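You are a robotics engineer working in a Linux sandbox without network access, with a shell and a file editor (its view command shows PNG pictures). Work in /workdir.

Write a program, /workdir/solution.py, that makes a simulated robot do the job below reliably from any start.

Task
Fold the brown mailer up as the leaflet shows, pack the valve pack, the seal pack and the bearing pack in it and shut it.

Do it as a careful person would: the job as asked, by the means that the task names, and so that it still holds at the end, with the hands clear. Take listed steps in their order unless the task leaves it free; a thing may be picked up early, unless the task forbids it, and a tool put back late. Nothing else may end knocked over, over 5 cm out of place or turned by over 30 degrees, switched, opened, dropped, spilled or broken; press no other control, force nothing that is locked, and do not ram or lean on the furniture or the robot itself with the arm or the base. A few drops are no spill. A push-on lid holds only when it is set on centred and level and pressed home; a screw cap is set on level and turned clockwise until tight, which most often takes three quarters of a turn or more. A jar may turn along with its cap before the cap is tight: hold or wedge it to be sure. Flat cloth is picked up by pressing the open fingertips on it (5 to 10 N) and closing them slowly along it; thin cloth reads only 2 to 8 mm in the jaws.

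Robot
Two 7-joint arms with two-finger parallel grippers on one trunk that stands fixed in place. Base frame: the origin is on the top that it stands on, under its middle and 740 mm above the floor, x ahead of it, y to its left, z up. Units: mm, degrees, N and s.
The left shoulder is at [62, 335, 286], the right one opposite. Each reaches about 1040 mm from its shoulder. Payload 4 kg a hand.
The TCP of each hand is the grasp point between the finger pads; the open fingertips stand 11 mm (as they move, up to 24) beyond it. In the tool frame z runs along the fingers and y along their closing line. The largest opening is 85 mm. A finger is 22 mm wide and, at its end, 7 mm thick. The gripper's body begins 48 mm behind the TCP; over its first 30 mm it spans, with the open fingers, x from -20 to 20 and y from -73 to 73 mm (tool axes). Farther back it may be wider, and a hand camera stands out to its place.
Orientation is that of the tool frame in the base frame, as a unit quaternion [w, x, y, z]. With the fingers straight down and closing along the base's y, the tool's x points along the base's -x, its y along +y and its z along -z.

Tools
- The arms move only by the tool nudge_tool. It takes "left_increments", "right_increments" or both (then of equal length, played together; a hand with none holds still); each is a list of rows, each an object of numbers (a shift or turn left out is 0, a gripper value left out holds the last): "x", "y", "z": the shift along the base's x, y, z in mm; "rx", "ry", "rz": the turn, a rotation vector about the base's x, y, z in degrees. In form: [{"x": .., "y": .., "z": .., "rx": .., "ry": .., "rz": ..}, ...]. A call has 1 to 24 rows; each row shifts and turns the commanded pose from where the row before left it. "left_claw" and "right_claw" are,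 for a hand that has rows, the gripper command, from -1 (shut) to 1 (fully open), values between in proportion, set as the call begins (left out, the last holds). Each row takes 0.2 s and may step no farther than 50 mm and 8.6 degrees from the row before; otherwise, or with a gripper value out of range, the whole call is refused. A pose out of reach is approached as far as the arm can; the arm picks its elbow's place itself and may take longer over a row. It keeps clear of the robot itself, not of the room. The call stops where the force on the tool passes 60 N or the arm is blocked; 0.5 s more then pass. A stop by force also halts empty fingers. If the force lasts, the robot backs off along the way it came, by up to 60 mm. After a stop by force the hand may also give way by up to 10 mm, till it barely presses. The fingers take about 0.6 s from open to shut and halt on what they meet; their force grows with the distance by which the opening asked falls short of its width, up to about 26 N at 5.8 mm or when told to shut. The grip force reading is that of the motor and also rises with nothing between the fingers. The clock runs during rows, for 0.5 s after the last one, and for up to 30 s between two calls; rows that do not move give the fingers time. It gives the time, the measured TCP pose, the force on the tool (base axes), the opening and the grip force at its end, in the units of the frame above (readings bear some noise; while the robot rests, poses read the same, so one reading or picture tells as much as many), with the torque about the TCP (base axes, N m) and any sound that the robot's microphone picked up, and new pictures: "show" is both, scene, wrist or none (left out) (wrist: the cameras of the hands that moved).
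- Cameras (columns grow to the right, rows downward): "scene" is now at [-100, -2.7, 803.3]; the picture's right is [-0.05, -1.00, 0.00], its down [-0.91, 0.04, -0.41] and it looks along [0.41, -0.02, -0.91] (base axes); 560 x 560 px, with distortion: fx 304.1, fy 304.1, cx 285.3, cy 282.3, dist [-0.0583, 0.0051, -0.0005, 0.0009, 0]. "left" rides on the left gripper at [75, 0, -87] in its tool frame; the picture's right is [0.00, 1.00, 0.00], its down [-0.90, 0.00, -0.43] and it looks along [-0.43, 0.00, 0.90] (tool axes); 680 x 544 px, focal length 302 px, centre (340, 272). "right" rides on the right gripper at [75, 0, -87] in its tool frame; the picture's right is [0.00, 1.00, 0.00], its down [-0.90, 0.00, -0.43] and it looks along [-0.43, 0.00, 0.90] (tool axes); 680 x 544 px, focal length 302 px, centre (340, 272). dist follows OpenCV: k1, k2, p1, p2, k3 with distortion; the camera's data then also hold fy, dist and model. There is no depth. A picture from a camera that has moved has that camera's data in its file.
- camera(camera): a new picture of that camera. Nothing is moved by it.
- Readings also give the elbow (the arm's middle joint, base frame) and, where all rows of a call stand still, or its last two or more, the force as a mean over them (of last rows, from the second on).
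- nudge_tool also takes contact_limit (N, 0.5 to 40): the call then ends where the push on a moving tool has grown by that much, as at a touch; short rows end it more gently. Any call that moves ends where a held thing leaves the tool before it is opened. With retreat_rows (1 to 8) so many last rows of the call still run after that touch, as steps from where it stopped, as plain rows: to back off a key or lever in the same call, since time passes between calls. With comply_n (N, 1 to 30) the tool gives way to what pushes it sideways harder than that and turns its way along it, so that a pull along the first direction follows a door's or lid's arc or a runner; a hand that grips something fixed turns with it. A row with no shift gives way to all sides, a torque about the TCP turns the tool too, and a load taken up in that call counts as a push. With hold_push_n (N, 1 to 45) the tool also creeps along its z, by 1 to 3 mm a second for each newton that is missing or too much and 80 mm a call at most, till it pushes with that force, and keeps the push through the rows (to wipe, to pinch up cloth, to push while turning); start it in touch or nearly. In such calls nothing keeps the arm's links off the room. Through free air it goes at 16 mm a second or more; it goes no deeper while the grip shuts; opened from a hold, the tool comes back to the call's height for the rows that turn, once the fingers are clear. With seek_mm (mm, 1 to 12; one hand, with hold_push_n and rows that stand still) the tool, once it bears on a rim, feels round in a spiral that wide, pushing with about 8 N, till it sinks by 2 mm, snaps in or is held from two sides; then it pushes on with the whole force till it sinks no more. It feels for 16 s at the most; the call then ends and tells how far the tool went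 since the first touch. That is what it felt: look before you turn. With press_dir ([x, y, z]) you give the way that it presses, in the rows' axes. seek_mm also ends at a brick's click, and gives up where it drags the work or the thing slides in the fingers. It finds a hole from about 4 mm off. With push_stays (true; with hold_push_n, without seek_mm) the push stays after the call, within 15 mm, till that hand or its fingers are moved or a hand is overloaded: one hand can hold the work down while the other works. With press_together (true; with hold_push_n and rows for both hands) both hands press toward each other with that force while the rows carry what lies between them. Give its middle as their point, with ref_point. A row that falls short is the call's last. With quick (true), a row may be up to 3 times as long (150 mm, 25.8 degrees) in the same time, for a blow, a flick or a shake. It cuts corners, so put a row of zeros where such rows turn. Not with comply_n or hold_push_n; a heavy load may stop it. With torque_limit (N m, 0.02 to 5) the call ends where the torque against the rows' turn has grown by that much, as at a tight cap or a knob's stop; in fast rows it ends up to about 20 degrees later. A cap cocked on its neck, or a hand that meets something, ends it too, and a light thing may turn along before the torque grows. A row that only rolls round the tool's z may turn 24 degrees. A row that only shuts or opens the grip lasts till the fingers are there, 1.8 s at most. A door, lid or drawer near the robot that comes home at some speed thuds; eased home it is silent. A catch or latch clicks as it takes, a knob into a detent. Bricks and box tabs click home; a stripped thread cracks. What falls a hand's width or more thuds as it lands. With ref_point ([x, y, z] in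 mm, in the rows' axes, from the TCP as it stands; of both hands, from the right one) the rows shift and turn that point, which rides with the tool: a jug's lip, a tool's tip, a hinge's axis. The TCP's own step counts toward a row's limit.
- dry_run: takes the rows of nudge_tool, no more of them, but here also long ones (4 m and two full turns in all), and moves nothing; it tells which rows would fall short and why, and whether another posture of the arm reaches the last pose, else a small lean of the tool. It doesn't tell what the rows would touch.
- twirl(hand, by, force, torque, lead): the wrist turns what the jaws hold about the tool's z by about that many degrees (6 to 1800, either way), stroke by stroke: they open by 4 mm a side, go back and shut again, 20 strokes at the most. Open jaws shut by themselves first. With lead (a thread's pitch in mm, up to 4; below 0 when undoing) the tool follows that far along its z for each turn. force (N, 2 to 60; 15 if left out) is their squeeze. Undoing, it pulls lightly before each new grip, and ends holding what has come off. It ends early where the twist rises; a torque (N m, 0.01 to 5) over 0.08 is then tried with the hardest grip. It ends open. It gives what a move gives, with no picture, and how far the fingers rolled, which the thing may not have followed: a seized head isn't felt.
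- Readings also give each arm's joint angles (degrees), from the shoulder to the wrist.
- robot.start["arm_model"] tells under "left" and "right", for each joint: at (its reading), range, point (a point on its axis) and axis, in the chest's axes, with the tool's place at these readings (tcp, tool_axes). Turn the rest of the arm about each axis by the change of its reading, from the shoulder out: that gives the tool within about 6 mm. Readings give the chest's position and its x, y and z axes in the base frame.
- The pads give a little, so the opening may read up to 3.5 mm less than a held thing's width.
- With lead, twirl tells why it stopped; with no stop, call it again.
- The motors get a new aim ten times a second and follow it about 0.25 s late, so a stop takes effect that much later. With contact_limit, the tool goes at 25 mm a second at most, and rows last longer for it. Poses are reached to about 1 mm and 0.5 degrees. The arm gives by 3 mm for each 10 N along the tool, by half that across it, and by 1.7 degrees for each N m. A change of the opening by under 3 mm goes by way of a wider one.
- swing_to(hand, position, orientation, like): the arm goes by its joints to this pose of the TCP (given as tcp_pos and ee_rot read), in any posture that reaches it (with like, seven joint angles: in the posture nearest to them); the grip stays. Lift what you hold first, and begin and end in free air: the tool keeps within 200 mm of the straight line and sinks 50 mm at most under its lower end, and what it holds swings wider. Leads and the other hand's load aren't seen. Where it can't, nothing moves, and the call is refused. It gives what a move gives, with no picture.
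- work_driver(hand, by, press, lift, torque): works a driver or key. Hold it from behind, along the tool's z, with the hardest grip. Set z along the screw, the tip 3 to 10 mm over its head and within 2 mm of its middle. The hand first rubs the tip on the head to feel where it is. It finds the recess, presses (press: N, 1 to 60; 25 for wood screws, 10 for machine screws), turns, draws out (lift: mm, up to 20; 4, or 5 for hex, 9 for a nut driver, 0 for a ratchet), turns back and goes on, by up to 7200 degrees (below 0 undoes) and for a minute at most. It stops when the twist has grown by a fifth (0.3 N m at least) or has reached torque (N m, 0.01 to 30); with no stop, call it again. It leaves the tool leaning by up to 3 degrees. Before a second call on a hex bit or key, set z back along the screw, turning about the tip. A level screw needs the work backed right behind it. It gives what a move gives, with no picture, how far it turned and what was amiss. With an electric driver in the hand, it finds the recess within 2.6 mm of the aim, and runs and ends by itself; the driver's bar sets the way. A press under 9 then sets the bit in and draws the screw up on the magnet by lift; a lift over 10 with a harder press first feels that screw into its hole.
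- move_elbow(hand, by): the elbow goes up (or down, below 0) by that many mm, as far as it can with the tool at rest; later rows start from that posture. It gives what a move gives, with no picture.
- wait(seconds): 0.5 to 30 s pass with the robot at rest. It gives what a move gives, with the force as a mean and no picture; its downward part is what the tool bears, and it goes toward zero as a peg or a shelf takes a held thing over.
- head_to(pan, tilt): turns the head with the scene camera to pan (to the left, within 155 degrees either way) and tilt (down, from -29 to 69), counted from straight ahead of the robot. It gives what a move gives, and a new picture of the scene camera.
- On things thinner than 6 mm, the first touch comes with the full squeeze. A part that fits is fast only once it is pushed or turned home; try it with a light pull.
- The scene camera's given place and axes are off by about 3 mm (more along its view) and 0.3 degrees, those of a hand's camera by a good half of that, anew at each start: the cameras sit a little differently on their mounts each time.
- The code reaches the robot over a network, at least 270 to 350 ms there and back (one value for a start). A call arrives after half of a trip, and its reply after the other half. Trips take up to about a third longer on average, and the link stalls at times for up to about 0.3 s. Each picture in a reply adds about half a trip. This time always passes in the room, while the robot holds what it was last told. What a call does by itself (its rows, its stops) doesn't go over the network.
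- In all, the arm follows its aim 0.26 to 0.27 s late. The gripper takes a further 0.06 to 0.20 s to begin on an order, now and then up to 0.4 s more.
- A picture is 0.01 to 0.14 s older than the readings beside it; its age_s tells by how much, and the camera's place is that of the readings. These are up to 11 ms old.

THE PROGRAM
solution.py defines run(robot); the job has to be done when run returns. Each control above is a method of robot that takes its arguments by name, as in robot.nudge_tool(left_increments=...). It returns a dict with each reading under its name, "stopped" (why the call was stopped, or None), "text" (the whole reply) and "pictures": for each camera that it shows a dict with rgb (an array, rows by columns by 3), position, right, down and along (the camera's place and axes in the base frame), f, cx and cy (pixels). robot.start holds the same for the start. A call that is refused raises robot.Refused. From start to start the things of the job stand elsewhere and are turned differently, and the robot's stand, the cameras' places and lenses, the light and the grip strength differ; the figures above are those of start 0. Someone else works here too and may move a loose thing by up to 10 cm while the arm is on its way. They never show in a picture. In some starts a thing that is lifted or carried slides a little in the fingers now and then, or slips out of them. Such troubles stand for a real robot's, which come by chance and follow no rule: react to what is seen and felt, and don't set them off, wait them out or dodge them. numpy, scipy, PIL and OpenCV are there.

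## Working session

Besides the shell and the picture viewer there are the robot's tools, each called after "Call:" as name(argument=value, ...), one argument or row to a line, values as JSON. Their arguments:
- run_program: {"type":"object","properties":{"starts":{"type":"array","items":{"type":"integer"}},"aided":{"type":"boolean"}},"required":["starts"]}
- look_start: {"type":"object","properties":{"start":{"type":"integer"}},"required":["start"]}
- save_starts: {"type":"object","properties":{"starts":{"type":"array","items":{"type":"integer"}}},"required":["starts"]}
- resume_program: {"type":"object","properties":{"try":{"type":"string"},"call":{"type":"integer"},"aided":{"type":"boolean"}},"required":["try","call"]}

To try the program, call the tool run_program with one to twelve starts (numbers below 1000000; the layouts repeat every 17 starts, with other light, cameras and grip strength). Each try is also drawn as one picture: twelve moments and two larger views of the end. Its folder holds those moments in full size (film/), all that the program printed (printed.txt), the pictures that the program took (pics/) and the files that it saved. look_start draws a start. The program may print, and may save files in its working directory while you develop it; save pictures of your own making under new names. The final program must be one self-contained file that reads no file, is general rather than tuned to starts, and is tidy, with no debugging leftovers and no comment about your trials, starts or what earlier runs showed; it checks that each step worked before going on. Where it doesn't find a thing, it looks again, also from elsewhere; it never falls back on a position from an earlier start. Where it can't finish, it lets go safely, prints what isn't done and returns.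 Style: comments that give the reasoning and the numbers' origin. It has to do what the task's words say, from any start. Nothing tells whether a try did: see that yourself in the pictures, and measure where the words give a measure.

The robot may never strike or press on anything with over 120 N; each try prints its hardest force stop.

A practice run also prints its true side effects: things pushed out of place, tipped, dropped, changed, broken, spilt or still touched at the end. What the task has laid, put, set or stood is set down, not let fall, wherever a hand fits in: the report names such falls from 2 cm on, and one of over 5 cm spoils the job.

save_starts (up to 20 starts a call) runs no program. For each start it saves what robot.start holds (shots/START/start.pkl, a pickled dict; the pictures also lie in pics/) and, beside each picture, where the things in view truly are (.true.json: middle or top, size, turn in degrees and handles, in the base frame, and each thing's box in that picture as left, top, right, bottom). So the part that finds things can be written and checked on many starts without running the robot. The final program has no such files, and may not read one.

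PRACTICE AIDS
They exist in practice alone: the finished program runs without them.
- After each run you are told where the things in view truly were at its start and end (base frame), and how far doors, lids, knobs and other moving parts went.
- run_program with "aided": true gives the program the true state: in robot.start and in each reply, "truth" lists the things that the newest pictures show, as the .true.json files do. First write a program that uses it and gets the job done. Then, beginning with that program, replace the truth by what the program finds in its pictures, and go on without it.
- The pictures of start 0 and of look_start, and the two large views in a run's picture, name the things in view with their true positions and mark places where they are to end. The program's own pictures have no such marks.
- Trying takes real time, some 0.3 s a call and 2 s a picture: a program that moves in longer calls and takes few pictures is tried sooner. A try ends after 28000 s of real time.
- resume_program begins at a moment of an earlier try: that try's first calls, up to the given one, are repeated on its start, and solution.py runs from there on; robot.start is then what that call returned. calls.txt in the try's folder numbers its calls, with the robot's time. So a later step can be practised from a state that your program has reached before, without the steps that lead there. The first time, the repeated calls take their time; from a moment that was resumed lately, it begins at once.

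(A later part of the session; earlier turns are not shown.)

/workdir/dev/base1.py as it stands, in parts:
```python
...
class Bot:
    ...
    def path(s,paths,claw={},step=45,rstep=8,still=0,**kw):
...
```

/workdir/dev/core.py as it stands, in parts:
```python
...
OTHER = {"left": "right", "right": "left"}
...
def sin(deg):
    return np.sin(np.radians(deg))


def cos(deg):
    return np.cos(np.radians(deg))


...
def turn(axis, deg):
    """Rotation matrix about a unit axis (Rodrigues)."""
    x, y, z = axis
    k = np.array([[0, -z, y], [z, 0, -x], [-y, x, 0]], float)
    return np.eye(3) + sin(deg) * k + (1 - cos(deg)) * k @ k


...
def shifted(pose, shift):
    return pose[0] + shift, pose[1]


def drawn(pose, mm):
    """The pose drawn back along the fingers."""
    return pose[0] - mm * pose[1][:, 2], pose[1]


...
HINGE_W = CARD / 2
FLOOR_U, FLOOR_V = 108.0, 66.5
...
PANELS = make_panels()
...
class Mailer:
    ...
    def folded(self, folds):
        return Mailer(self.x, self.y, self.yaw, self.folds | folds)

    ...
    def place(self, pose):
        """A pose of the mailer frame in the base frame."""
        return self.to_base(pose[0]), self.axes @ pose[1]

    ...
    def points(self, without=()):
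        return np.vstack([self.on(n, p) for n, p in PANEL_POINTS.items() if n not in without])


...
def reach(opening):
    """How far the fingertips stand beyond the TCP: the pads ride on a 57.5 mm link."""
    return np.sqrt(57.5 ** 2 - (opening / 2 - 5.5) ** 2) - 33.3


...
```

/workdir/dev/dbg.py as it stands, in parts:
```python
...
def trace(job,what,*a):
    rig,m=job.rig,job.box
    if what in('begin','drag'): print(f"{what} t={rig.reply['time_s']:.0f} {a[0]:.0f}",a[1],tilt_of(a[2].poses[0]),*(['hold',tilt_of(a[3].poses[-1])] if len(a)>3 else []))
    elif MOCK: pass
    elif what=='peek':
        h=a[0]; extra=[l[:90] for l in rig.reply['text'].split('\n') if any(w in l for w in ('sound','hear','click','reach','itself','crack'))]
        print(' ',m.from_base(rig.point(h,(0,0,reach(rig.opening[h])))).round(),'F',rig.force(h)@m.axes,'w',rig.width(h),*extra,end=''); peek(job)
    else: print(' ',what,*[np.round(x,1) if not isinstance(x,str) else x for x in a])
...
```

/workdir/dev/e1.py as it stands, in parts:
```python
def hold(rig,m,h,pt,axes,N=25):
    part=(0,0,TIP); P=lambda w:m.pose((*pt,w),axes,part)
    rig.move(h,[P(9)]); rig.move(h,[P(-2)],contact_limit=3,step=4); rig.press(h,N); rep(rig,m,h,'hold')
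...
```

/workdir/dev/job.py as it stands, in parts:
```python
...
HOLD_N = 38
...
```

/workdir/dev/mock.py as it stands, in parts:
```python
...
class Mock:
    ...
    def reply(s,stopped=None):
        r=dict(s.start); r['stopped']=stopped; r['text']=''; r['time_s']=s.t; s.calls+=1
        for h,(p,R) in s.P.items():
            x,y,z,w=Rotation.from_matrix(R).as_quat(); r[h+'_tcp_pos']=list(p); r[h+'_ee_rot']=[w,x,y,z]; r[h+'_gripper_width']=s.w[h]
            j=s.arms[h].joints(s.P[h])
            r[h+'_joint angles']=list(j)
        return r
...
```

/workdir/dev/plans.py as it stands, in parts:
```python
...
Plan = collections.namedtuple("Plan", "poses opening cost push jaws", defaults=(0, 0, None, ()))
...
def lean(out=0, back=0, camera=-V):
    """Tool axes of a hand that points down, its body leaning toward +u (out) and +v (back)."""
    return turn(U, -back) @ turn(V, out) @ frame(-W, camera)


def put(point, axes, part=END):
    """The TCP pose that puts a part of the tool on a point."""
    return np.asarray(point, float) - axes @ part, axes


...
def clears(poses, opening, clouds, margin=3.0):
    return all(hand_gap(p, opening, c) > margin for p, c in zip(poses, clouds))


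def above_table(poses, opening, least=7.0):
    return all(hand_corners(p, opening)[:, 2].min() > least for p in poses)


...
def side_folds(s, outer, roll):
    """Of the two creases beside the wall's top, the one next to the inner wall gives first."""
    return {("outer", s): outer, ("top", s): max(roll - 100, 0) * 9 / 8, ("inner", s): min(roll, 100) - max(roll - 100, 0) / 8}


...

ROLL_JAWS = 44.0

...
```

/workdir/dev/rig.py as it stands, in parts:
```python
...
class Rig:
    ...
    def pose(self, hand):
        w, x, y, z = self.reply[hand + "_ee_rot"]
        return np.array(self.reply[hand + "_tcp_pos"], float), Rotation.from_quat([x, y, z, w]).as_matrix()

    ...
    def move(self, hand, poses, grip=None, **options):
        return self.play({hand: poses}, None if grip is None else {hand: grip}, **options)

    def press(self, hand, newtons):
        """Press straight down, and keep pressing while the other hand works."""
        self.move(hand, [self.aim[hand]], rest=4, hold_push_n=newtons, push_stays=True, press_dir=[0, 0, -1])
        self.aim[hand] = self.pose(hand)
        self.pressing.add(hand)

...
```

```bash
cd /workdir; cat dev/job.py; cat dev/dbg.py; cat dev/e2.py; cat dev/b.sh
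```

```text
# ----------------------------------------------------------------- the job

HOLD_N = 38
WRIST = 20


def twist(plan, hold):
    """Cost of pushing past the holding finger: the blank turns under it at about 0.9 N m."""
    if plan.push is None:
        return 0
    bite = (plan.poses[2][0] - plan.poses[0][0]) @ plan.push
    lever = np.cross(plan.poses[0][0] - hold.poses[-1][0], plan.push)[2]
    return (1.8 * bite * lever / 200) ** 2


def towed(box, goal):
    """States on the straight way to the goal's place."""
    a, b = (np.array([m.x, m.y, m.yaw]) for m in (box, goal))
    n = int(max(1, np.ceil(np.hypot(*(b - a)[:2]) / 25), np.ceil(abs(b - a)[2] / 5)))
    return [box.moved(*(a + t * (b - a))) for t in np.linspace(0, 1, n + 1)]


def split(items, cuts):
    return [items[a:b] for a, b in zip((0, *cuts), (*cuts, None))]


class Job:
    def __init__(self, robot):
        self.robot, self.rig = robot, Rig(robot)
        self.box, self.hold = None, None

    def cloud(self):
        return self.box.to_base(self.box.points())

    def ranked(self, hand, plans, paths):
        """(score, room, plan, balls) of the plans that this arm can follow, best first."""
        if not plans:
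            return []
        rig, arm = self.rig, self.rig.arms[hand]
        places, axes = map(np.array, zip(*map(stack, paths)))
        room, balls = rig.survey(hand, (places, axes), plans[0].opening)
        room = np.minimum(room.min(1), 30)
        way = np.abs(arm.joints((places[:, 0], axes[:, 0])) - arm.joints(rig.aim[hand])).max(1)
        score = room - [plan.cost for plan in plans] - way / 40
        return [(score[k], room[k], plans[k], balls[k]) for k in np.argsort(-score) if room[k] > 0]

    def pairings(self, plans, holding, box, part=slice(None)):
        """(score, hand, plan, hold) for the ways in which one arm works while the other holds, best first."""
        found = []
        for hand in HANDS:
            works = self.ranked(hand, plans, [[box.place(p) for p in plan.poses] for plan in plans])
            rests = self.ranked(OTHER[hand], holding, [[box.place(plan.poses[-1])] for plan in holding])
            if not rests:
                continue
            still = np.array([rest[3][0] for rest in rests])
            for score, room, plan, balls in works[:12]:
                apart = ball_gap(still, balls[part][::-2])
                # Crossed wrists can trap each other between the card and the post.
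                crossed = (still[:, WRIST, 1] - balls[part][:, WRIST, 1].mean()) * (1 if hand == "left" else -1)
                total = [score + rest[0] - 30 + min(g - 25, 0) + 12 * self.holds_so(OTHER[hand], rest[2])
                         - twist(plan, rest[2]) - max(c + 30, 0) / 6
                         if g > 2 else -np.inf for rest, g, c in zip(rests, apart, crossed)]
                k = int(np.argmax(total))
                if np.isfinite(total[k]):
                    found.append((total[k], hand, plan, rests[k][2]))
        return sorted(found, key=lambda item: -item[0])

    def holds_so(self, hand, hold):
        return hand in self.rig.pressing and max(gap(self.hold.poses[-1], hold.poses[-1])) < 0.5

    def begin(self, plans, holding):
        """Bring one hand to the start of the best plan and press the floor down with the other."""
        rig, box = self.rig, self.box
        for _, hand, plan, hold in self.pairings(plans, holding, box)[:8]:
            first = plan.poses[0] if plan.push is None else shifted(plan.poses[0], 12 * W - 7 * plan.push)
            goals, helper = {hand: box.place(first)}, OTHER[hand]
            if not self.holds_so(helper, hold):
                goals[helper] = box.place(shifted(hold.poses[0], 12 * W))
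            grip = {hand: plan.opening, helper: hold.opening}
            moves = rig.route(goals, self.cloud(), grip)
            if moves is not None:
                break
        else:
            raise Trouble("the arms find no way to work together")
        self.trace('begin', _, hand, plan, hold)
        rig.follow(moves, grip)
        if helper in goals:
            for pose, jaws in zip(hold.poses[1:], hold.jaws[1:]):
                rig.move(helper, [box.place(pose)], grip=jaws, step=6); self.trace('peek', helper)
            if not hold.jaws:
                rig.move(helper, [box.place(shifted(hold.poses[0], W))])
            rig.press(helper, HOLD_N)
            self.hold = hold
        return hand, plan

    def prise(self, hand, plan):
        """Feel for the edge 1 mm over the table, where no friction is felt; the rest of the plan moves with it."""
        rig, box = self.rig, self.box
        touch, push = box.place(plan.poses[0]), box.axes @ plan.push
        rig.move(hand, [shifted(touch, -6 * push)])
        rig.aim[hand] = rig.pose(hand)
        if not rig.move(hand, [shifted(touch, -5 * push), shifted(touch, 6 * push)], contact_limit=3, step=2):
            raise Trouble("no edge was felt")
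        late = (rig.pose(hand)[0] - touch[0]) @ push
        self.trace('edge', late)
        path = [shifted(box.place(pose), late * push) for pose in plan.poses[1:]]
        rig.move(hand, path[:1] + path[:3])
        self.trace('bite', rig.force(hand) @ box.axes)
        return path[2:]

    def prise_up(self, panel, holding):
        hand, plan = self.begin(prisings(self.box, panel), holding)
        path = self.prise(hand, plan)
        self.rig.move(hand, path[:-1]); self.trace('peek', hand)
        self.rig.move(hand, path[-1:])
        self.box = self.box.folded(bent(panel, 58))

    def lift_front(self):
        self.prise_up("front", holds([self.box.folded({"front": 100})], [(u, v) for v in (35, 52) for u in (30, -30, 70, -70)]))

    def take(self, hand, plan):
        path = [self.box.place(p) for p in plan.poses]
        self.rig.move(hand, path[1:2])
        self.rig.move(hand, path[1:2], grip=0)
        self.trace('peek', hand)
        self.rig.gripping.add(hand)
        return path[1:]

    def let_go(self, hand):
        self.rig.gripping.discard(hand)
        self.rig.move(hand, [self.rig.aim[hand]] * 2 + [drawn(self.rig.aim[hand], 45)], grip=GRIP_JAWS)

    def raise_walls(self, roomy, near):
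        """With the front wall in hand: to the roomy place, floor tipped over the held lid and laid back, to the near place."""
        rig, box = self.rig, self.box
        there = [box] + [m.folded({"front": 80}) for m in towed(box, roomy)]
        tipping = [roomy.folded({"floor": a, "back": a, "front": 80 - a * 0.84}) for a in range(10, 101, 10)]
        back = [roomy.folded({"floor": a, "back": max(a, 76), "front": 80 - a * 0.84}) for a in (100, 107, 114, 121, 128, 135, 141, 130, 120, 105, 90, 76, 62, 48, 36, 24, 12, 0)]
        home = towed(back[-1], near)
        over = [home[-1].folded({"front": a}) for a in (88, 96, 104, 112, 96, 78, 60)]
        plans = grips(there + tipping + back + home + over, "front")
        cuts = np.cumsum([len(x) for x in (there, tipping, back, home)])
        holding = holds(tipping[-3:], [(u, v) for v in (115, 150) for u in (45, -45, 80, -80)])
        holding = [h._replace(poses=[box.local(roomy.place(p)) for p in h.poses]) for h in holding]
        for _, hand, plan, hold in self.pairings(plans, holding, box, slice(cuts[0], cuts[1] + 1))[:8]:
            moves = rig.route({hand: box.place(plan.poses[0]), OTHER[hand]: rig.parked(OTHER[hand])}, self.cloud(), {hand: plan.opening})
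            if moves is not None:
                break
        else:
            raise Trouble("no arm can move the mailer")
        self.trace('begin', _, hand, plan, hold)
        helper, rest = OTHER[hand], box.place(hold.poses[-1])
        rig.follow(moves, {hand: plan.opening, helper: 0})
        there, up, down, home, over = (list(part) for part in split(self.take(hand, plan), cuts))
        rig.move(hand, [shifted(p, W) for p in there[1:]] + there[-1:], step=25); self.trace('peek', hand)
        self.box = roomy.folded({"front": 80})
        rig.follow(rig.route({helper: shifted(rest, 12 * W)}, self.cloud(), {helper: 0}), {helper: 0})
        rig.move(helper, [shifted(rest, W)])
        rig.press(helper, 20)
        rig.move(hand, up + [shifted(down[0], -3.5 * W)], rest=2); self.trace('peek', hand)
        sink = 3.5 + np.clip((14 - rig.force(hand)[2]) / 3.3, -2, 3)
        down[:4] = [shifted(p, -sink * share * W) for p, share in zip(down, (1, 1, 0.8, 0.5))]
        rig.move(hand, down[:1]); self.trace('peek', hand)
        self.box = tipping[-1]
        rig.follow(rig.route({helper: rig.parked(helper)}, self.cloud(), {helper: 0}), {helper: 0}); self.trace('peek', hand)
        rig.move(hand, down[1:4]); self.trace('peek', hand)
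        if not MOCK and SEEN['back'] < 100: raise Trouble('slid')
        rig.move(hand, down[4:7], rest=18); self.trace('peek', hand)
        rig.move(hand, down[7:11]); self.trace('peek', hand)
        rig.move(hand, down[11:]); self.trace('peek', hand)
        rig.move(hand, [shifted(p, W) for p in home] + over[:-3], step=25, rest=8); self.trace('peek', hand)
        rig.move(hand, over[-3:])
        self.let_go(hand); self.trace('peek', hand)
        self.box = near.folded({"front": 58, "back": 76})

    def overfold(self):
        rig, box = self.rig, self.box
        hand, plan = self.begin(wall_pushes(box), holds([box.folded({"front": 141})], [(u, v) for v in (15, 30) for u in (45, -45, 75, -75)]))
        path = [box.place(p) for p in plan.poses]
        rig.move(hand, path[1:-4], rest=12); self.trace('peek', hand)
        rig.move(hand, path[-4:])
        self.box = box.folded({"front": 80})

    def side_holds(self, s, states):
        return holds(states, [(-45 * s, -10), (0, -10), (-70 * s, -10), (-45 * s, 20)])

    def fold_ear(self, name, s):
        rig, box = self.rig, self.box
        hand, plan = self.begin(ear_sweeps(box, name, s), self.side_holds(s, [box.folded({(name, s): a}) for a in (120, 150)]))
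        path = [box.place(p) for p in plan.poses]
        rig.move(hand, path[1:-3], rest=3); self.trace('peek', hand)
        rig.move(hand, path[-3:])
        self.box = box.folded({(name, s): 80})

    def lift_outer(self, s):
        rig, panel = self.rig, ("inner", s)
        holding = self.side_holds(s, [self.box.folded(side_folds(s, 90, 135))])
        self.prise_up(panel, holding)
        box = self.box
        states = [box] + [box.folded(side_folds(s, a, 58 - max(a - 50, 0) / 2)) for a in (*range(8, 97, 8), 80, 65, 50)]
        hand, plan = self.begin(grips(states, panel), holding)
        path = self.take(hand, plan)
        rig.move(hand, path[1:7]); self.trace('peek', hand)
        rig.move(hand, path[7:-3], rest=3); self.trace('peek', hand)
        rig.move(hand, path[-3:])
        self.let_go(hand); self.trace('peek', hand)
        self.box = box.folded(side_folds(s, 50, 50))

    def roll(self, s):
        rig, box = self.rig, self.box
        first = box.folds["top", -s] < 60
        holding = ear_holds(box, -s) if first else self.side_holds(s, [box.folded(side_folds(s, 90, a)) for a in (90, 135)])
        hand, plan = self.begin(rolls(box.folded({"back": 92}), s), holding)
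        self.trace('peek', OTHER[hand])
        path = [box.place(p) for p in plan.poses]
        rig.move(hand, path[1:7], step=20); self.trace('peek', hand)
        rig.move(hand, path[7:12]); self.trace('peek', hand)
        rig.move(hand, path[12:]); self.trace('peek', hand)
        rig.move(hand, path[-1:], grip=0, rest=3); self.trace('peek', hand)
        rig.move(hand, path[-1:] * 2 + [shifted(path[-1], 65 * W)], grip=40)
        self.box = box.folded(side_folds(s, 90, 180))

# ---- development helpers (not part of the final program)
from PIL import Image
import pickle
np.set_printoptions(precision=1,suppress=True,linewidth=200)
MOCK=globals().get('MOCK',False)
NAMES={'front wall':'front','back wall':'back','lid':'lid','tuck flap':'tuck'}
for _s,_n in ((1,'right'),(-1,'left')):
    for _a,_b in (('front ear','front ear'),('back ear','back ear'),('outer wall','outer'),('wall top','top'),('inner wall','inner'),('lid wing','wing')): NAMES[f'{_n} {_a}']=(_b,_s)
def short(n): return n if isinstance(n,str) else ''.join(w[0] for w in n[0].split())+'+-'[n[1]<0]
SEEN={}
def true_mailer(reply,old=None,show=True):
    T={t['name'].replace('brown mailer ',''):t for t in reply.get('truth') or []}
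    folds={NAMES[n]:t['now'] for n,t in T.items() if n in NAMES}
    m=T.get('brown mailer'); now=dict(folds)
    if m: now|=dict(X=m['centre'][0],Y=m['centre'][1],yaw=m['yaw'],tilt=m['tilt'])
    ch={n:a for n,a in now.items() if abs(a-SEEN.get(n,0))>.9}; SEEN.update(ch)
    if show and not MOCK: print('   T',' '.join(f'{short(n)}={a:.0f}' for n,a in sorted(ch.items(),key=lambda t:short(t[0]))))
    if MOCK and old is not None: return old
    if m is None: return old.folded(folds)
    return Mailer(*m['centre'][:2],m['yaw'],(old.folds if old else {})|folds)
def peek(job,camera='scene'):
    return true_mailer(job.robot.camera(camera=camera),job.box)
def tilt_of(p):
    a=p[1]; c=a[:,0]; return f"lean({np.degrees(np.arctan2(-a[0,2],-a[2,2])):.0f},{np.degrees(np.arcsin(-a[1,2])):.0f},{'+-'[int(c[np.abs(c[:2]).argmax()]<0)]}{'uv'[np.abs(c[:2]).argmax()]})@{(p[0]+a@END).round()}"
def trace(job,what,*a):
    rig,m=job.rig,job.box
    if what in('begin','drag'): print(f"{what} t={rig.reply['time_s']:.0f} {a[0]:.0f}",a[1],tilt_of(a[2].poses[0]),*(['hold',tilt_of(a[3].poses[-1])] if len(a)>3 else []))
    elif MOCK: pass
    elif what=='peek':
        h=a[0]; extra=[l[:90] for l in rig.reply['text'].split('\n') if any(w in l for w in ('sound','hear','click','reach','itself','crack'))]
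        print(' ',m.from_base(rig.point(h,(0,0,reach(rig.opening[h])))).round(),'F',rig.force(h)@m.axes,'w',rig.width(h),*extra,end=''); peek(job)
    else: print(' ',what,*[np.round(x,1) if not isinstance(x,str) else x for x in a])
Job.trace=trace
def stuck(job):
    rig,box=job.rig,job.box
    for h in HANDS:
        o=rig.survey(OTHER[h],stack([rig.aim[OTHER[h]]]),0)[1]
        print('WHY',h,tilt_of((box.from_base(rig.aim[h][0]),box.axes.T@rig.aim[h][1])),rig.margins(h,stack([rig.aim[h]]),rig.opening[h],o,job.cloud()),'can leave',rig.free_path(h,rig.aim[h],rig.parked(h),o,job.cloud(),rig.opening[h]) is not None)
_begin=Job.begin
def begin_why(job,plans,holding,*a,**k):
    try: return _begin(job,plans,holding,*a,**k)
    except Trouble as e:
        box=job.box; f=job.pairings(plans,holding,box)
        print('WHY',e,'plans',len(plans),'holds',len(holding),'ranked',{h:(len(job.ranked(h,plans,[[box.place(p) for p in q.poses] for q in plans])),len(job.ranked(h,holding,[[box.place(q.poses[-1])] for q in holding]))) for h in HANDS},'pairs',len(f))
        stuck(job)
        for x in f[:3]: print('WHY',round(x[0]),x[1],tilt_of(x[2].poses[0]),tilt_of(x[3].poses[-1]))
        raise
Job.begin=begin_why

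def keep(robot):
    if not MOCK: pickle.dump(dict(robot.start),open('start.pkl','wb'))
def run(robot):
    F={'front':72,'back':69,'lid':5}
    for s in (1,-1): F|={('front ear',s):78,('back ear',s):80}|side_folds(s,48,55)
    keep(robot); j=Job(robot); j.box=Mailer(337,1,90,F)
    def see(): j.box=peek(j)
    j.rig.opening={'left':30,'right':0}
    j.rig.pressing.add('right'); j.hold=Plan([put((0,0,0),frame(-W,U))])
    j.roll(1); see()
    if not MOCK and j.box.folds['top',1]<60: return
    j.roll(-1); see()
cd /workdir; cat dev/core.py dev/rig.py dev/plans.py dev/job.py dev/dbg.py "$@" > solution.py
```

Call:
resume_program(
  try="030_start12",
  call=137,
  aided=true,
)

```text
start 12: the program ran to its end; ended at 302 s after 22 calls; force stops 0; side effects: spares mailer left front ear is still touched; spares mailer front is still touched; spares mailer left back ear is still touched; picture: runs/033_start12/film.png
truly, at the start (base frame, mm): brown mailer middle [265.0, -62.0, 2.0], turned 105.0 degrees; valve pack middle [279.0, -392.0, 10.0], turned 102.0 degrees; brown mailer inside top [262.0, -63.0, 3.0], turned 105.0 degrees; seal pack middle [171.0, -310.0, 9.0], turned 112.0 degrees; bearing pack middle [71.0, 183.0, 9.0], turned 96.0 degrees; brown mailer left inner wall middle [320.0, -264.0, 2.0], turned to 0.0 degrees (shut 90.0, open 0.0); brown mailer front wall middle [360.0, -36.0, 2.0], turned to 0.0 degrees (shut 90.0, open 0.0); brown mailer left front ear middle [394.0, -167.0, 2.0], turned to -0.0 degrees (shut 90.0, open 0.0); brown mailer left wall top middle [311.0, -231.0, 2.0], turned to 0.0 degrees (shut 90.0, open 0.0); brown mailer left outer wall middle [302.0, -197.0, 2.0], turned to 0.0 degrees (shut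 90.0, open 0.0); brown mailer right front ear middle [324.0, 93.0, 2.0], turned to -0.0 degrees (shut 90.0, open 0.0); brown mailer left back ear middle [207.0, -217.0, 2.0], turned to 0.0 degrees (shut 90.0, open 0.0)
truly, at the end (base frame, mm): brown mailer middle [336.0, 4.0, 2.0], turned 90.0 degrees; valve pack middle [279.0, -392.0, 10.0], turned 102.0 degrees; brown mailer inside top [332.0, 5.0, 3.0], turned 90.0 degrees; seal pack middle [171.0, -310.0, 9.0], turned 112.0 degrees; bearing pack middle [71.0, 183.0, 9.0], turned 96.0 degrees; brown mailer right inner wall middle [337.0, 127.0, 71.0], turned to 73.6 degrees (shut 90.0, open 0.0); brown mailer left outer wall middle [336.0, -125.0, 25.0], turned to 47.2 degrees (shut 90.0, open 0.0); brown mailer left wall top middle [335.0, -149.0, 50.0], turned to 0.6 degrees (shut 90.0, open 0.0); brown mailer right wall top middle [337.0, 154.0, 53.0], turned to 29.5 degrees (shut 90.0, open 0.0); brown mailer left inner wall middle [335.0, -144.0, 83.0], turned to 55.3 degrees (shut 90.0, open 0.0); brown mailer right front ear middle [378.0, 114.0, 36.0], turned to 80.3 degrees (shut 90.0, open 0.0); brown mailer right outer wall middle [337.0, 133.0, 26.0], turned to 49.7 degrees (shut 90.0, open 0.0); brown mailer right back ear middle [296.0, 114.0, 35.0], turned to 81.8 degrees (shut 90.0, open 0.0); brown mailer right lid wing middle [259.0, 125.0, 131.0], turned to 0.4 degrees (shut 90.0, open 0.0); brown mailer front wall middle [407.0, 4.0, 32.0], turned to 81.8 degrees (shut 90.0, open 0.0); brown mailer back wall middle [266.0, 5.0, 33.0], turned to 83.6 degrees (shut 90.0, open 0.0)
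truly, parts that move: brown mailer left inner wall turns from 90 (shut) to 0 (open) degrees: 0 at the start, 0 to 55.4 on the way, 55.3 at the end; brown mailer front wall turns from 90 (shut) to 0 (open) degrees: 0 at the start, 0 to 92 on the way, 81.8 at the end; brown mailer left front ear turns from 90 (shut) to 0 (open) degrees: -0 at the start, -0 to -0 on the way, -0 at the end; brown mailer left wall top turns from 90 (shut) to 0 (open) degrees: 0 at the start, 0 to 0.7 on the way, 0.6 at the end; brown mailer left outer wall turns from 90 (shut) to 0 (open) degrees: 0 at the start, 0 to 47.9 on the way, 47.2 at the end; brown mailer right front ear turns from 90 (shut) to 0 (open) degrees: -0 at the start, -0 to 90 on the way, 80.3 at the end; brown mailer left back ear turns from 90 (shut) to 0 (open) degrees: 0 at the start, 0 to 0 on the way, 0 at the end; brown mailer right inner wall turns from 90 (shut) to 0 (open) degrees: 54.7 at the start, 54.5 to 130.1 on the way, 73.6 at the end
begin t=271 24 left lean(45,-8,-v)@[209.  -8.  77.] hold lean(-0,-0,-u)@[-88.   0.  47.]
  [-113.    1.   65.] F [-0.2 -0.4  5.2] w 79.0   T X=337 back=73 be+=81 fe+=78 front=74 i+=55 i-=55 o+=48 o-=48 yaw=90
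  [-104.    0.   60.] F [-0.2 -0.3  4.8] w 59.0   T back=82 fe+=80 front=83 lid=5 o+=45
  [-95.  -0.  55.] F [-0.6 -0.   6.1] w 45.1   T back=88 front=90 lid=3 o+=43
  [-87.  -1.  52.] F [-1.6 -0.9  8.9] w 36.9   T back=90 front=92 lid=1
  [-86.  -2.  35.] F [ 0.6 -0.4 16.2] w 44.0   T back=92 lid=-2
  [95. -9. 56.] F [0.1 0.9 1.9] w 44.3   T back=82 be+=89 fe+=89 front=82 i+=88 o+=88 t+=6
  [88. -9. 22.] F [-1.2  0.6  0.8] w 44.1   T i+=129 o+=89 t+=9
  [102.  -9.  20.] F [-4.7  2.1  3.4] w 45.1   T Y=1 o+=90 t+=26
  [108.  -9.  17.] F [ 4.3 -0.9  1.7] w 9.2   T X=336 Y=4 i+=121 t+=58
   T back=84 be+=82 fe+=80 i+=74 o+=50 t+=30
```

View /workdir/runs/033_start12/film.png

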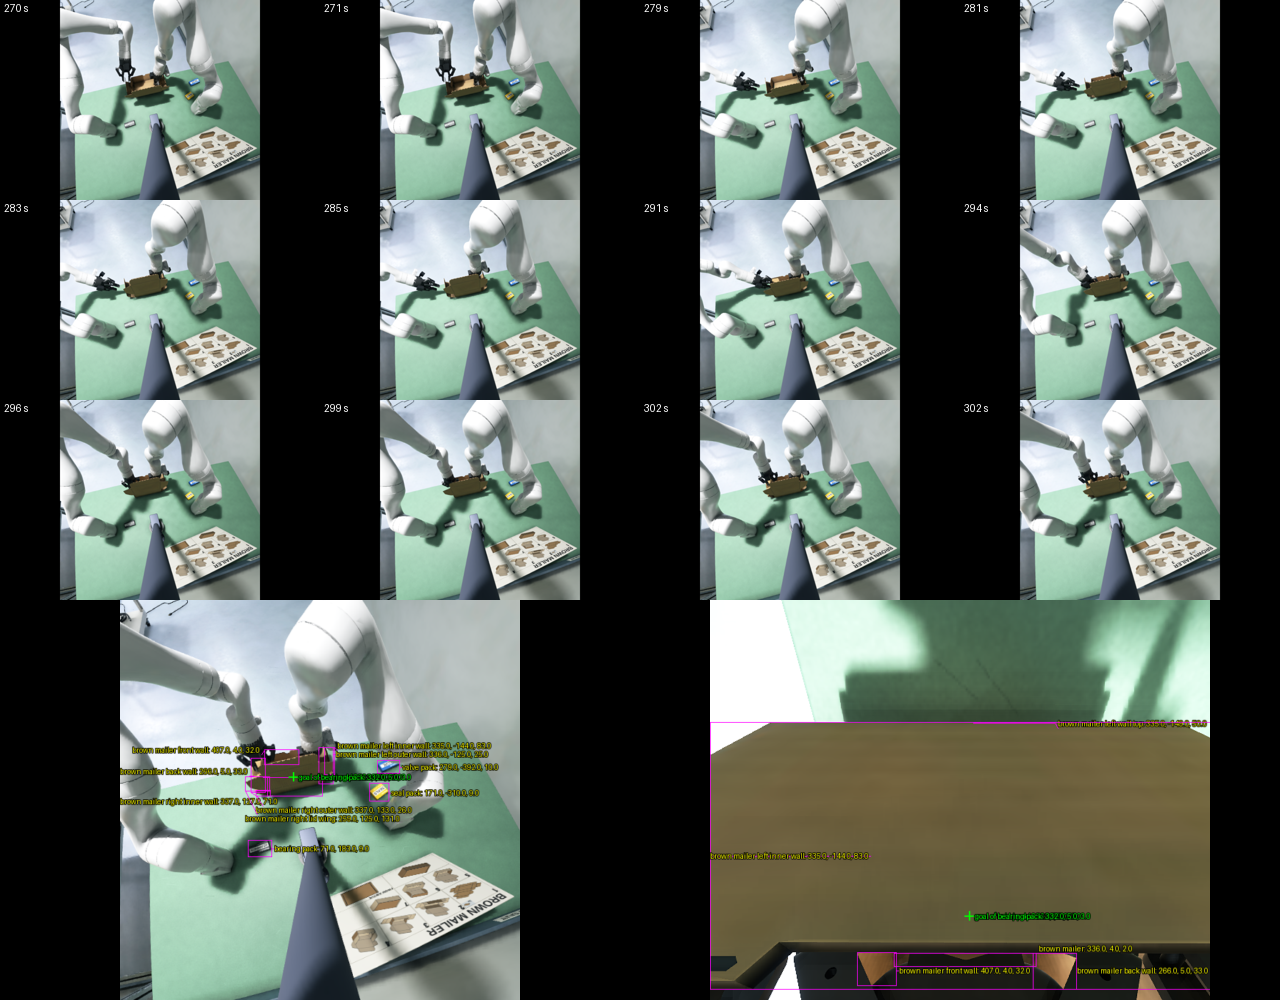

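```bash
cd /workdir; ls runs/033_start12 runs/033_start12/pics runs/033_start12/film; tail -25 runs/033_start12/calls.txt | cut -c1-250
```

```text
runs/033_start12:
calls.txt
film
film.png
pics
printed.txt
solution.py
start.pkl

runs/033_start12/film:
00_270s.png
01_271s.png
02_279s.png
03_281s.png
04_283s.png
05_285s.png
06_291s.png
07_294s.png
08_296s.png
09_299s.png
10_302s.png
11_302s.png

runs/033_start12/pics:
175_scene.json
175_scene.png
179_scene.json
179_scene.png
181_scene.json
181_scene.png
183_scene.json
183_scene.png
185_scene.json
185_scene.png
187_scene.json
187_scene.png
189_scene.json
189_scene.png
191_scene.json
191_scene.png
193_scene.json
193_scene.png
195_scene.json
195_scene.png
197_scene.json
197_scene.png
135 271.3 s nudge_tool
136 271.7 s camera
137 271.0 s camera
138 272.6 s nudge_tool
139 276.8 s nudge_tool
140 278.2 s nudge_tool
141 278.6 s camera
142 280.6 s nudge_tool
143 281.0 s camera
144 283.0 s nudge_tool
145 283.4 s camera
146 284.9 s nudge_tool
147 285.2 s camera
148 287.9 s nudge_tool
149 288.2 s camera
150 290.9 s nudge_tool
151 291.2 s camera
152 293.6 s nudge_tool
153 294.0 s camera
154 295.7 s nudge_tool
155 296.0 s camera
156 298.4 s nudge_tool
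157 298.7 s camera
158 301.4 s nudge_tool
159 301.8 s camera
```

```bash
cd /workdir; python3 -c "
from PIL import Image
import glob
fs=sorted(glob.glob('runs/033_start12/pics/*_scene.png'))
ims=[Image.open(f).crop((150,130,350,300)).resize((400,340),Image.LANCZOS) for f in fs]
W=Image.new('RGB',(1600,340*3))
for k,i in enumerate(ims[:12]): W.paste(i,(400*(k%4),340*(k//4)))
W.save('pics/z.png')
print(Image.open('runs/033_start12/film/11_302s.png').size)
"
```

```text
(640, 400)
```

View /workdir/pics/z.png

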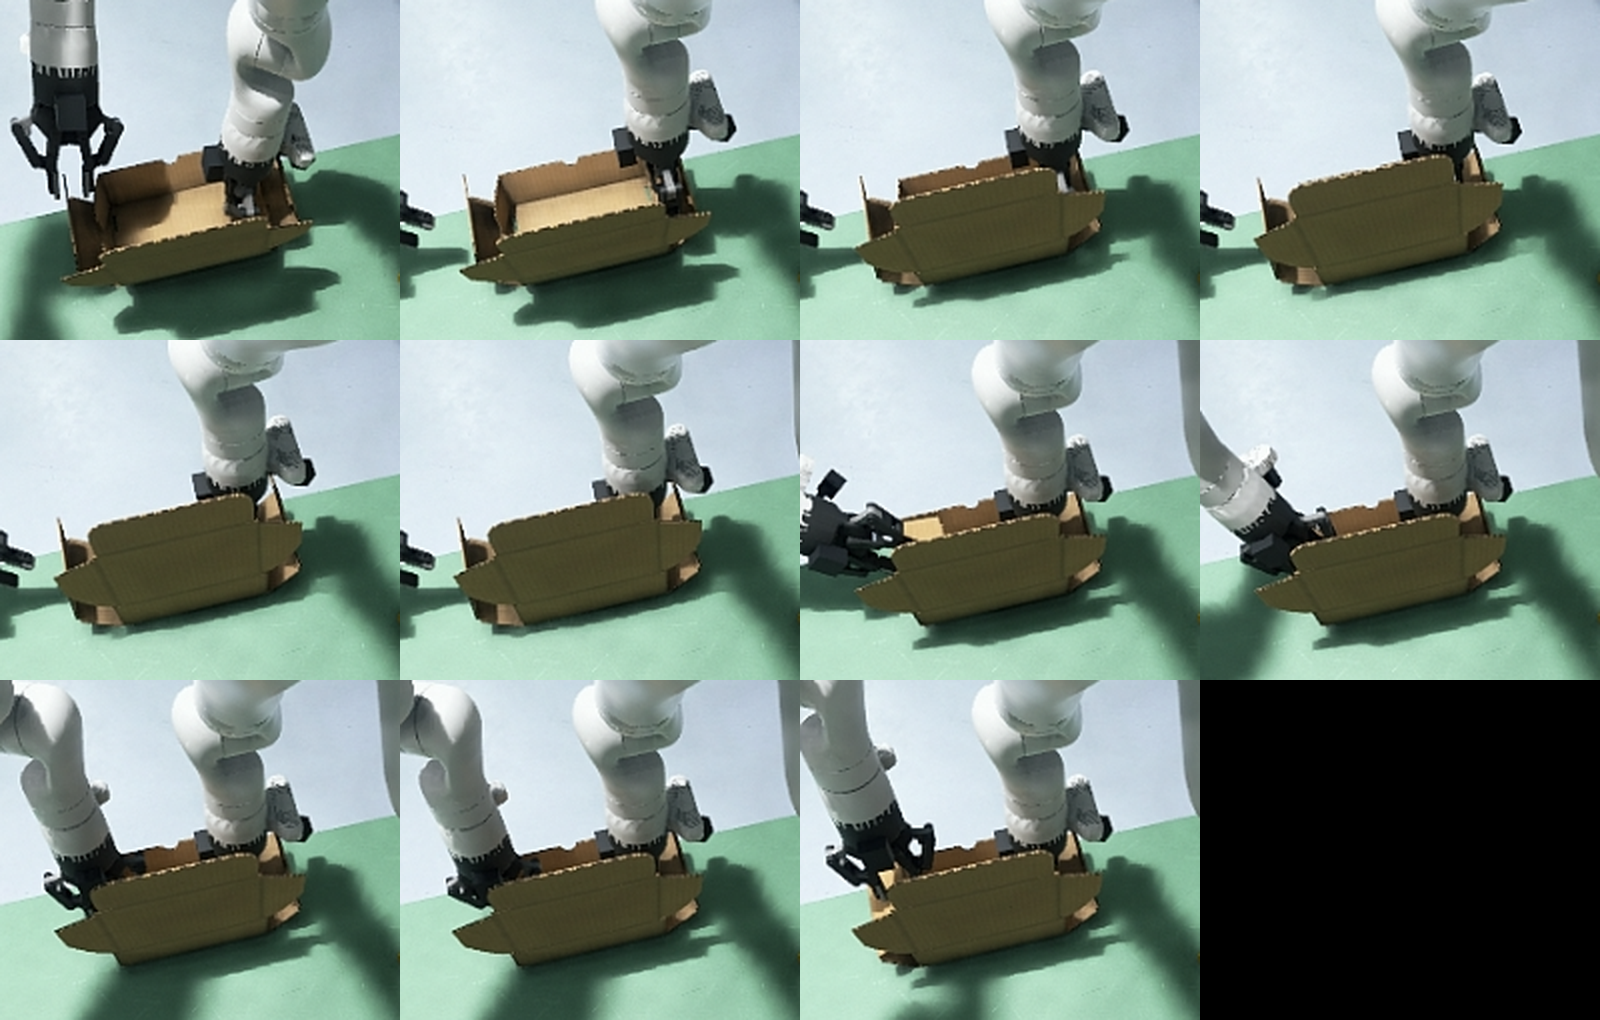

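```bash
cd /workdir
python3 - <<'E'
s=open('dev/job.py').read()
s=s.replace("rig.press(helper, HOLD_N)\n            self.hold = hold","rig.press(helper, 11 if hold.jaws else HOLD_N)\n            self.hold = hold")
s=s.replace("""        rig.move(hand, path[-1:], grip=0, rest=3); self.trace('peek', hand)
        rig.move(hand, path[-1:] * 2 + [shifted(path[-1], 65 * W)], grip=40)
""","""        rig.move(hand, [shifted(path[-1], 14 * W)]); self.trace('peek', hand)
        rig.move(hand, [shifted(path[-1], 14 * W)], grip=0, rest=3); self.trace('peek', hand)
        for z in (10, 6, 2, -2, -6):
            stop = rig.move(hand, [shifted(path[-1], z * W)]); self.trace('peek', hand)
            if stop: break
        rig.move(hand, [rig.pose(hand)] * 3 + [shifted(path[-1], 65 * W)], grip=40); self.trace('peek', OTHER[hand])
""")
s=s.replace("rig.move(helper, [box.place(pose)], grip=jaws, step=6); self.trace('peek', helper)","rig.move(helper, [box.place(pose)], grip=jaws, step=6)")
open('dev/job.py','w').write(s)
E
sh dev/b.sh dev/e2.py; FROM=dev/s030.pkl python3 dev/mock.py 12 2>&1 | grep -v '^ '; grep -n -i "sound\|click" -r runs/033_start12/printed.txt | head; python3 -c "
import pickle; s=pickle.load(open('/workdir/dev/s030.pkl','rb')); print([k for k in s]); print(s['text'][:1500])"
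```

```text
begin t=271 24 left lean(45,-8,-v)@[209.  -8.  77.] hold lean(-0,-0,-u)@[-88.   0.  47.]
begin t=29 20 right lean(-45,-8,-v)@[-209.   -8.   77.] hold lean(-0,-0,+u)@[ 70. -10.   3.]
start 12 sim 55 calls 35 pics 2 cpu 2.6
['stopped', 'text', 'time_s', 'left_tcp_pos', 'left_ee_rot', 'left_contact_force', 'left_torque', 'left_gripper_width', 'left_gripper_force', 'left_joint angles', 'left_elbow', 'right_tcp_pos', 'right_ee_rot', 'right_contact_force', 'right_still pressing with', 'right_torque', 'right_gripper_width', 'right_gripper_force', 'right_joint angles', 'right_elbow', 'chest position', 'chest axes', 'head pan, tilt', 'taken', 'truth', 'pictures', 'arm_model']
taken
```

Call:
resume_program(
  try="030_start12",
  call=137,
  aided=true,
)

```text
start 12: the program ran to its end; ended at 309 s after 31 calls; force stops 0; side effects: spares mailer left front ear is still touched; spares mailer left back ear is still touched; spares mailer left dust is still touched; picture: runs/034_start12/film.png
truly, at the start (base frame, mm): brown mailer middle [265.0, -62.0, 2.0], turned 105.0 degrees; valve pack middle [279.0, -392.0, 10.0], turned 102.0 degrees; brown mailer inside top [262.0, -63.0, 3.0], turned 105.0 degrees; seal pack middle [171.0, -310.0, 9.0], turned 112.0 degrees; bearing pack middle [71.0, 183.0, 9.0], turned 96.0 degrees; brown mailer left inner wall middle [320.0, -264.0, 2.0], turned to 0.0 degrees (shut 90.0, open 0.0); brown mailer front wall middle [360.0, -36.0, 2.0], turned to 0.0 degrees (shut 90.0, open 0.0); brown mailer left front ear middle [394.0, -167.0, 2.0], turned to -0.0 degrees (shut 90.0, open 0.0); brown mailer left wall top middle [311.0, -231.0, 2.0], turned to 0.0 degrees (shut 90.0, open 0.0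); brown mailer left outer wall middle [302.0, -197.0, 2.0], turned to 0.0 degrees (shut 90.0, open 0.0); brown mailer right front ear middle [324.0, 93.0, 2.0], turned to -0.0 degrees (shut 90.0, open 0.0); brown mailer left back ear middle [207.0, -217.0, 2.0], turned to 0.0 degrees (shut 90.0, open 0.0)
truly, at the end (base frame, mm): brown mailer middle [335.0, 6.0, 2.0], turned 91.0 degrees; valve pack middle [279.0, -392.0, 10.0], turned 102.0 degrees; brown mailer inside top [331.0, 6.0, 3.0], turned 91.0 degrees; seal pack middle [171.0, -310.0, 9.0], turned 112.0 degrees; bearing pack middle [71.0, 183.0, 9.0], turned 96.0 degrees; brown mailer right inner wall middle [334.0, 126.0, 66.0], turned to 80.0 degrees (shut 90.0, open 0.0); brown mailer left front ear middle [371.0, -95.0, 31.0], turned to 95.3 degrees (shut 90.0, open 0.0); brown mailer left back ear middle [300.0, -96.0, 31.0], turned to 94.9 degrees (shut 90.0, open 0.0); brown mailer left outer wall middle [336.0, -123.0, 25.0], turned to 47.5 degrees (shut 90.0, open 0.0); brown mailer left inner wall middle [336.0, -142.0, 83.0], turned to 55.3 degrees (shut 90.0, open 0.0); brown mailer left wall top middle [336.0, -147.0, 51.0], turned to 0.6 degrees (shut 90.0, open 0.0); brown mailer right wall top middle [333.0, 156.0, 53.0], turned to 32.7 degrees (shut 90.0, open 0.0); brown mailer right front ear middle [369.0, 112.0, 31.0], turned to 89.2 degrees (shut 90.0, open 0.0); brown mailer right outer wall middle [334.0, 135.0, 26.0], turned to 50.1 degrees (shut 90.0, open 0.0); brown mailer right lid wing middle [268.0, 126.0, 131.0], turned to -1.5 degrees (shut 90.0, open 0.0); brown mailer right back ear middle [298.0, 112.0, 31.0], turned to 88.5 degrees (shut 90.0, open 0.0)
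truly, parts that move: brown mailer left inner wall turns from 90 (shut) to 0 (open) degrees: 0 at the start, 0 to 55.4 on the way, 55.3 at the end; brown mailer front wall turns from 90 (shut) to 0 (open) degrees: 0 at the start, 0 to 92 on the way, 92 at the end; brown mailer left front ear turns from 90 (shut) to 0 (open) degrees: -0 at the start, -0 to 95.3 on the way, 95.3 at the end; brown mailer left wall top turns from 90 (shut) to 0 (open) degrees: 0 at the start, 0 to 0.7 on the way, 0.6 at the end; brown mailer left outer wall turns from 90 (shut) to 0 (open) degrees: 0 at the start, 0 to 47.9 on the way, 47.5 at the end; brown mailer right front ear turns from 90 (shut) to 0 (open) degrees: -0 at the start, -0 to 90.2 on the way, 89.2 at the end; brown mailer left back ear turns from 90 (shut) to 0 (open) degrees: 0 at the start, 0 to 94.9 on the way, 94.9 at the end; brown mailer right inner wall turns from 90 (shut) to 0 (open) degrees: 54.7 at the start, 54.6 to 139.5 on the way, 80 at the end
begin t=271 24 left lean(45,-8,-v)@[209.  -8.  77.] hold lean(-0,-0,-u)@[-88.   0.  47.]
  [-86.   0.  50.] F [ 0.6 -0.6  8.4] w 38.9   T X=337 back=89 front=90 i+=55 i-=55 lid=2 o+=43 o-=48 yaw=90
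  [95. -8. 57.] F [ 0.3 -1.4  1.3] w 44.1   T be+=90 fe+=90 front=92 i+=88 o+=88 t+=6
  [90. -8. 22.] F [-1.1  0.4  0.5] w 43.8   T back=91 i+=130 o+=89 t+=9
  [103.  -8.  20.] F [-3.7  1.1  1.8] w 44.8   T X=336 Y=1 i+=139 o+=90 t+=14
  [104.  -8.  33.] F [-1.2  0.2  0.9] w 44.4   T Y=2 t+=8 w+=-1
  [107.  -7.  31.] F [3.1 0.9 4.4] w 16.1   T X=335 Y=6 i+=131 t+=38 w+=-2 yaw=91
  [109.  -7.  31.] F [ 8.8  1.7 13. ] w 11.4   T i+=126 t+=50
  [110.  -7.  30.] F [10.7  2.7 21.3] w 9.0   T i+=122 t+=57 yaw=90
  [110.  -7.  29.] F [12.2  4.9 29. ] w 9.0   T i+=121 t+=59
  [110.  -8.  26.] F [11.   3.8 28.6] w 9.0   T 
  [110.  -8.  21.] F [11.5  1.9 28.9] w 9.0   T i+=120 t+=60
  [-86.  -1.  43.] F [ 0.2 -2.2 10.3] w 41.1   T be+=88 i+=80 o+=50 t+=33 yaw=91
   T
```

```bash
cd /workdir
python3 - <<'E'
s=open('dev/plans.py').read()
a=s.index('ROLL_JAWS = 44.0')
s=s[:a]+'''ROLL_JAWS = (44.0, 30.0, 18.0, 9.3)
SANDWICH_U = 104.85


def rolls(box, s):
    """An inner wall rolled over: the upper finger bends it in, then the jaws close over both walls.

    The hand ends leaning along the wall, so that the edge of its palm can press the wall's top."""
    plans = []
    for first, last in itertools.product((-8, -16, -28), (-28, -34)):
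        def astride(jaws, half, back):
            """Both fingertips on the V of the upright outer wall and the inner wall."""
            leg = (jaws / 2 - 3.15 - HINGE_W * cos(half)) / sin(half) if half else 50
            top = np.array([s * (FLOOR_U - 3.15 * cos(half)), 0, 65.2 + 3.15 * sin(half)])
            axes = turn(V, s * half) @ lean(0, back, -V)
            point = top + (leg * cos(half) - HINGE_W * sin(half)) * lean(s * half)[:, 2]
            return put(point - (8 + 0.9 * (back - first)) * V, axes, reach(jaws) * W)

        wide = ROLL_JAWS[0]
        poses = [shifted(astride(wide, 45, first), (s * u, 0, w)) for u, w in ((117, 23), (82, 28), (52, 31), (34, 28), (20, 21), (8, 11))]
        poses += [astride(wide, half, back) for half, back in zip((45, 38, 32, 27, 24, 22), np.linspace(first, last, 6))]
        poses += [astride(jaws, np.degrees(np.arcsin(max(jaws / 2 - 4.65, 0) / 46)).round(1), last) for jaws in ROLL_JAWS[1:]]
        lid = box.points(without=[n for n in PANELS if n not in ("lid", "tuck", ("wing", s))])
        if clears(poses, wide, [lid] * len(poses)) and above_table(poses, wide, 4):
            plans.append(Plan(poses, wide, abs(first + 8) / 6 + abs(last + 28) / 3))
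    return plans
'''
open('dev/plans.py','w').write(s)
s=open('dev/job.py').read()
a=s.index("        rig.move(hand, path[12:]); self.trace")
b=s.index("        self.box = box.folded(side_folds(s, 90, 180))")
s=s[:a]+"""        for pose, jaws in zip(path[12:], (*ROLL_JAWS[1:-1], 0)):
            rig.move(hand, [pose] * 2, grip=jaws); self.trace('peek', hand)
        for z in (3, 6, 9, 12, 15, 18, 21):
            stop = rig.move(hand, [shifted(path[-1], -z * W)]); self.trace('peek', hand)
            if stop or 'click' in rig.reply['text']: break
        rig.move(hand, [rig.pose(hand)] * 3 + [drawn(path[-1], 65)], grip=40); self.trace('peek', OTHER[hand])
"""+s[b:]
open('dev/job.py','w').write(s)
E
sh dev/b.sh dev/e2.py; FROM=dev/s030.pkl python3 dev/mock.py 12 2>&1 | grep -v '^ '; cat dev/t4.py
```

```text
begin t=271 26 left lean(45,-8,-v)@[209.  -8.  77.] hold lean(-0,-0,-u)@[-88.   0.  47.]
begin t=31 22 right lean(-45,-8,-v)@[-209.   -8.   77.] hold lean(-0,-0,-v)@[45. 20.  3.]
start 12 sim 60 calls 39 pics 2 cpu 2.5
import time,pickle,sys
MOCK=True
for f in ('core','rig','plans','job','dbg'): exec(open(f'dev/{f}.py').read())
class R: start=pickle.load(open('shots/12/start.pkl','rb'))
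j=Job(R); rig=j.rig
def explain(P,b,n=8,hands=HANDS):
  for h in hands:
    rows=[]
    for p in P:
        path=stack([b.place(q) for q in p.poses]); room,balls=rig.survey(h,path,p.opening); arm=rig.arms[h]
        q=arm.joints(path); sl=arm.slack(q); pg=(post_gap(balls[:,6:,:3])-balls[:,6:,3]).min(1)
        rows.append((room.min(),f'{h} {tilt_of(p.poses[0])} {tilt_of(p.poses[-1])} slack {sl.min():.0f}@{sl.argmin()} post {pg.min():.0f}@{pg.argmin()} room {room.min():.0f}@{room.argmin()}'))
    for r in sorted(rows,reverse=True)[:n]: print(r[1])
exec(sys.argv[1])
```

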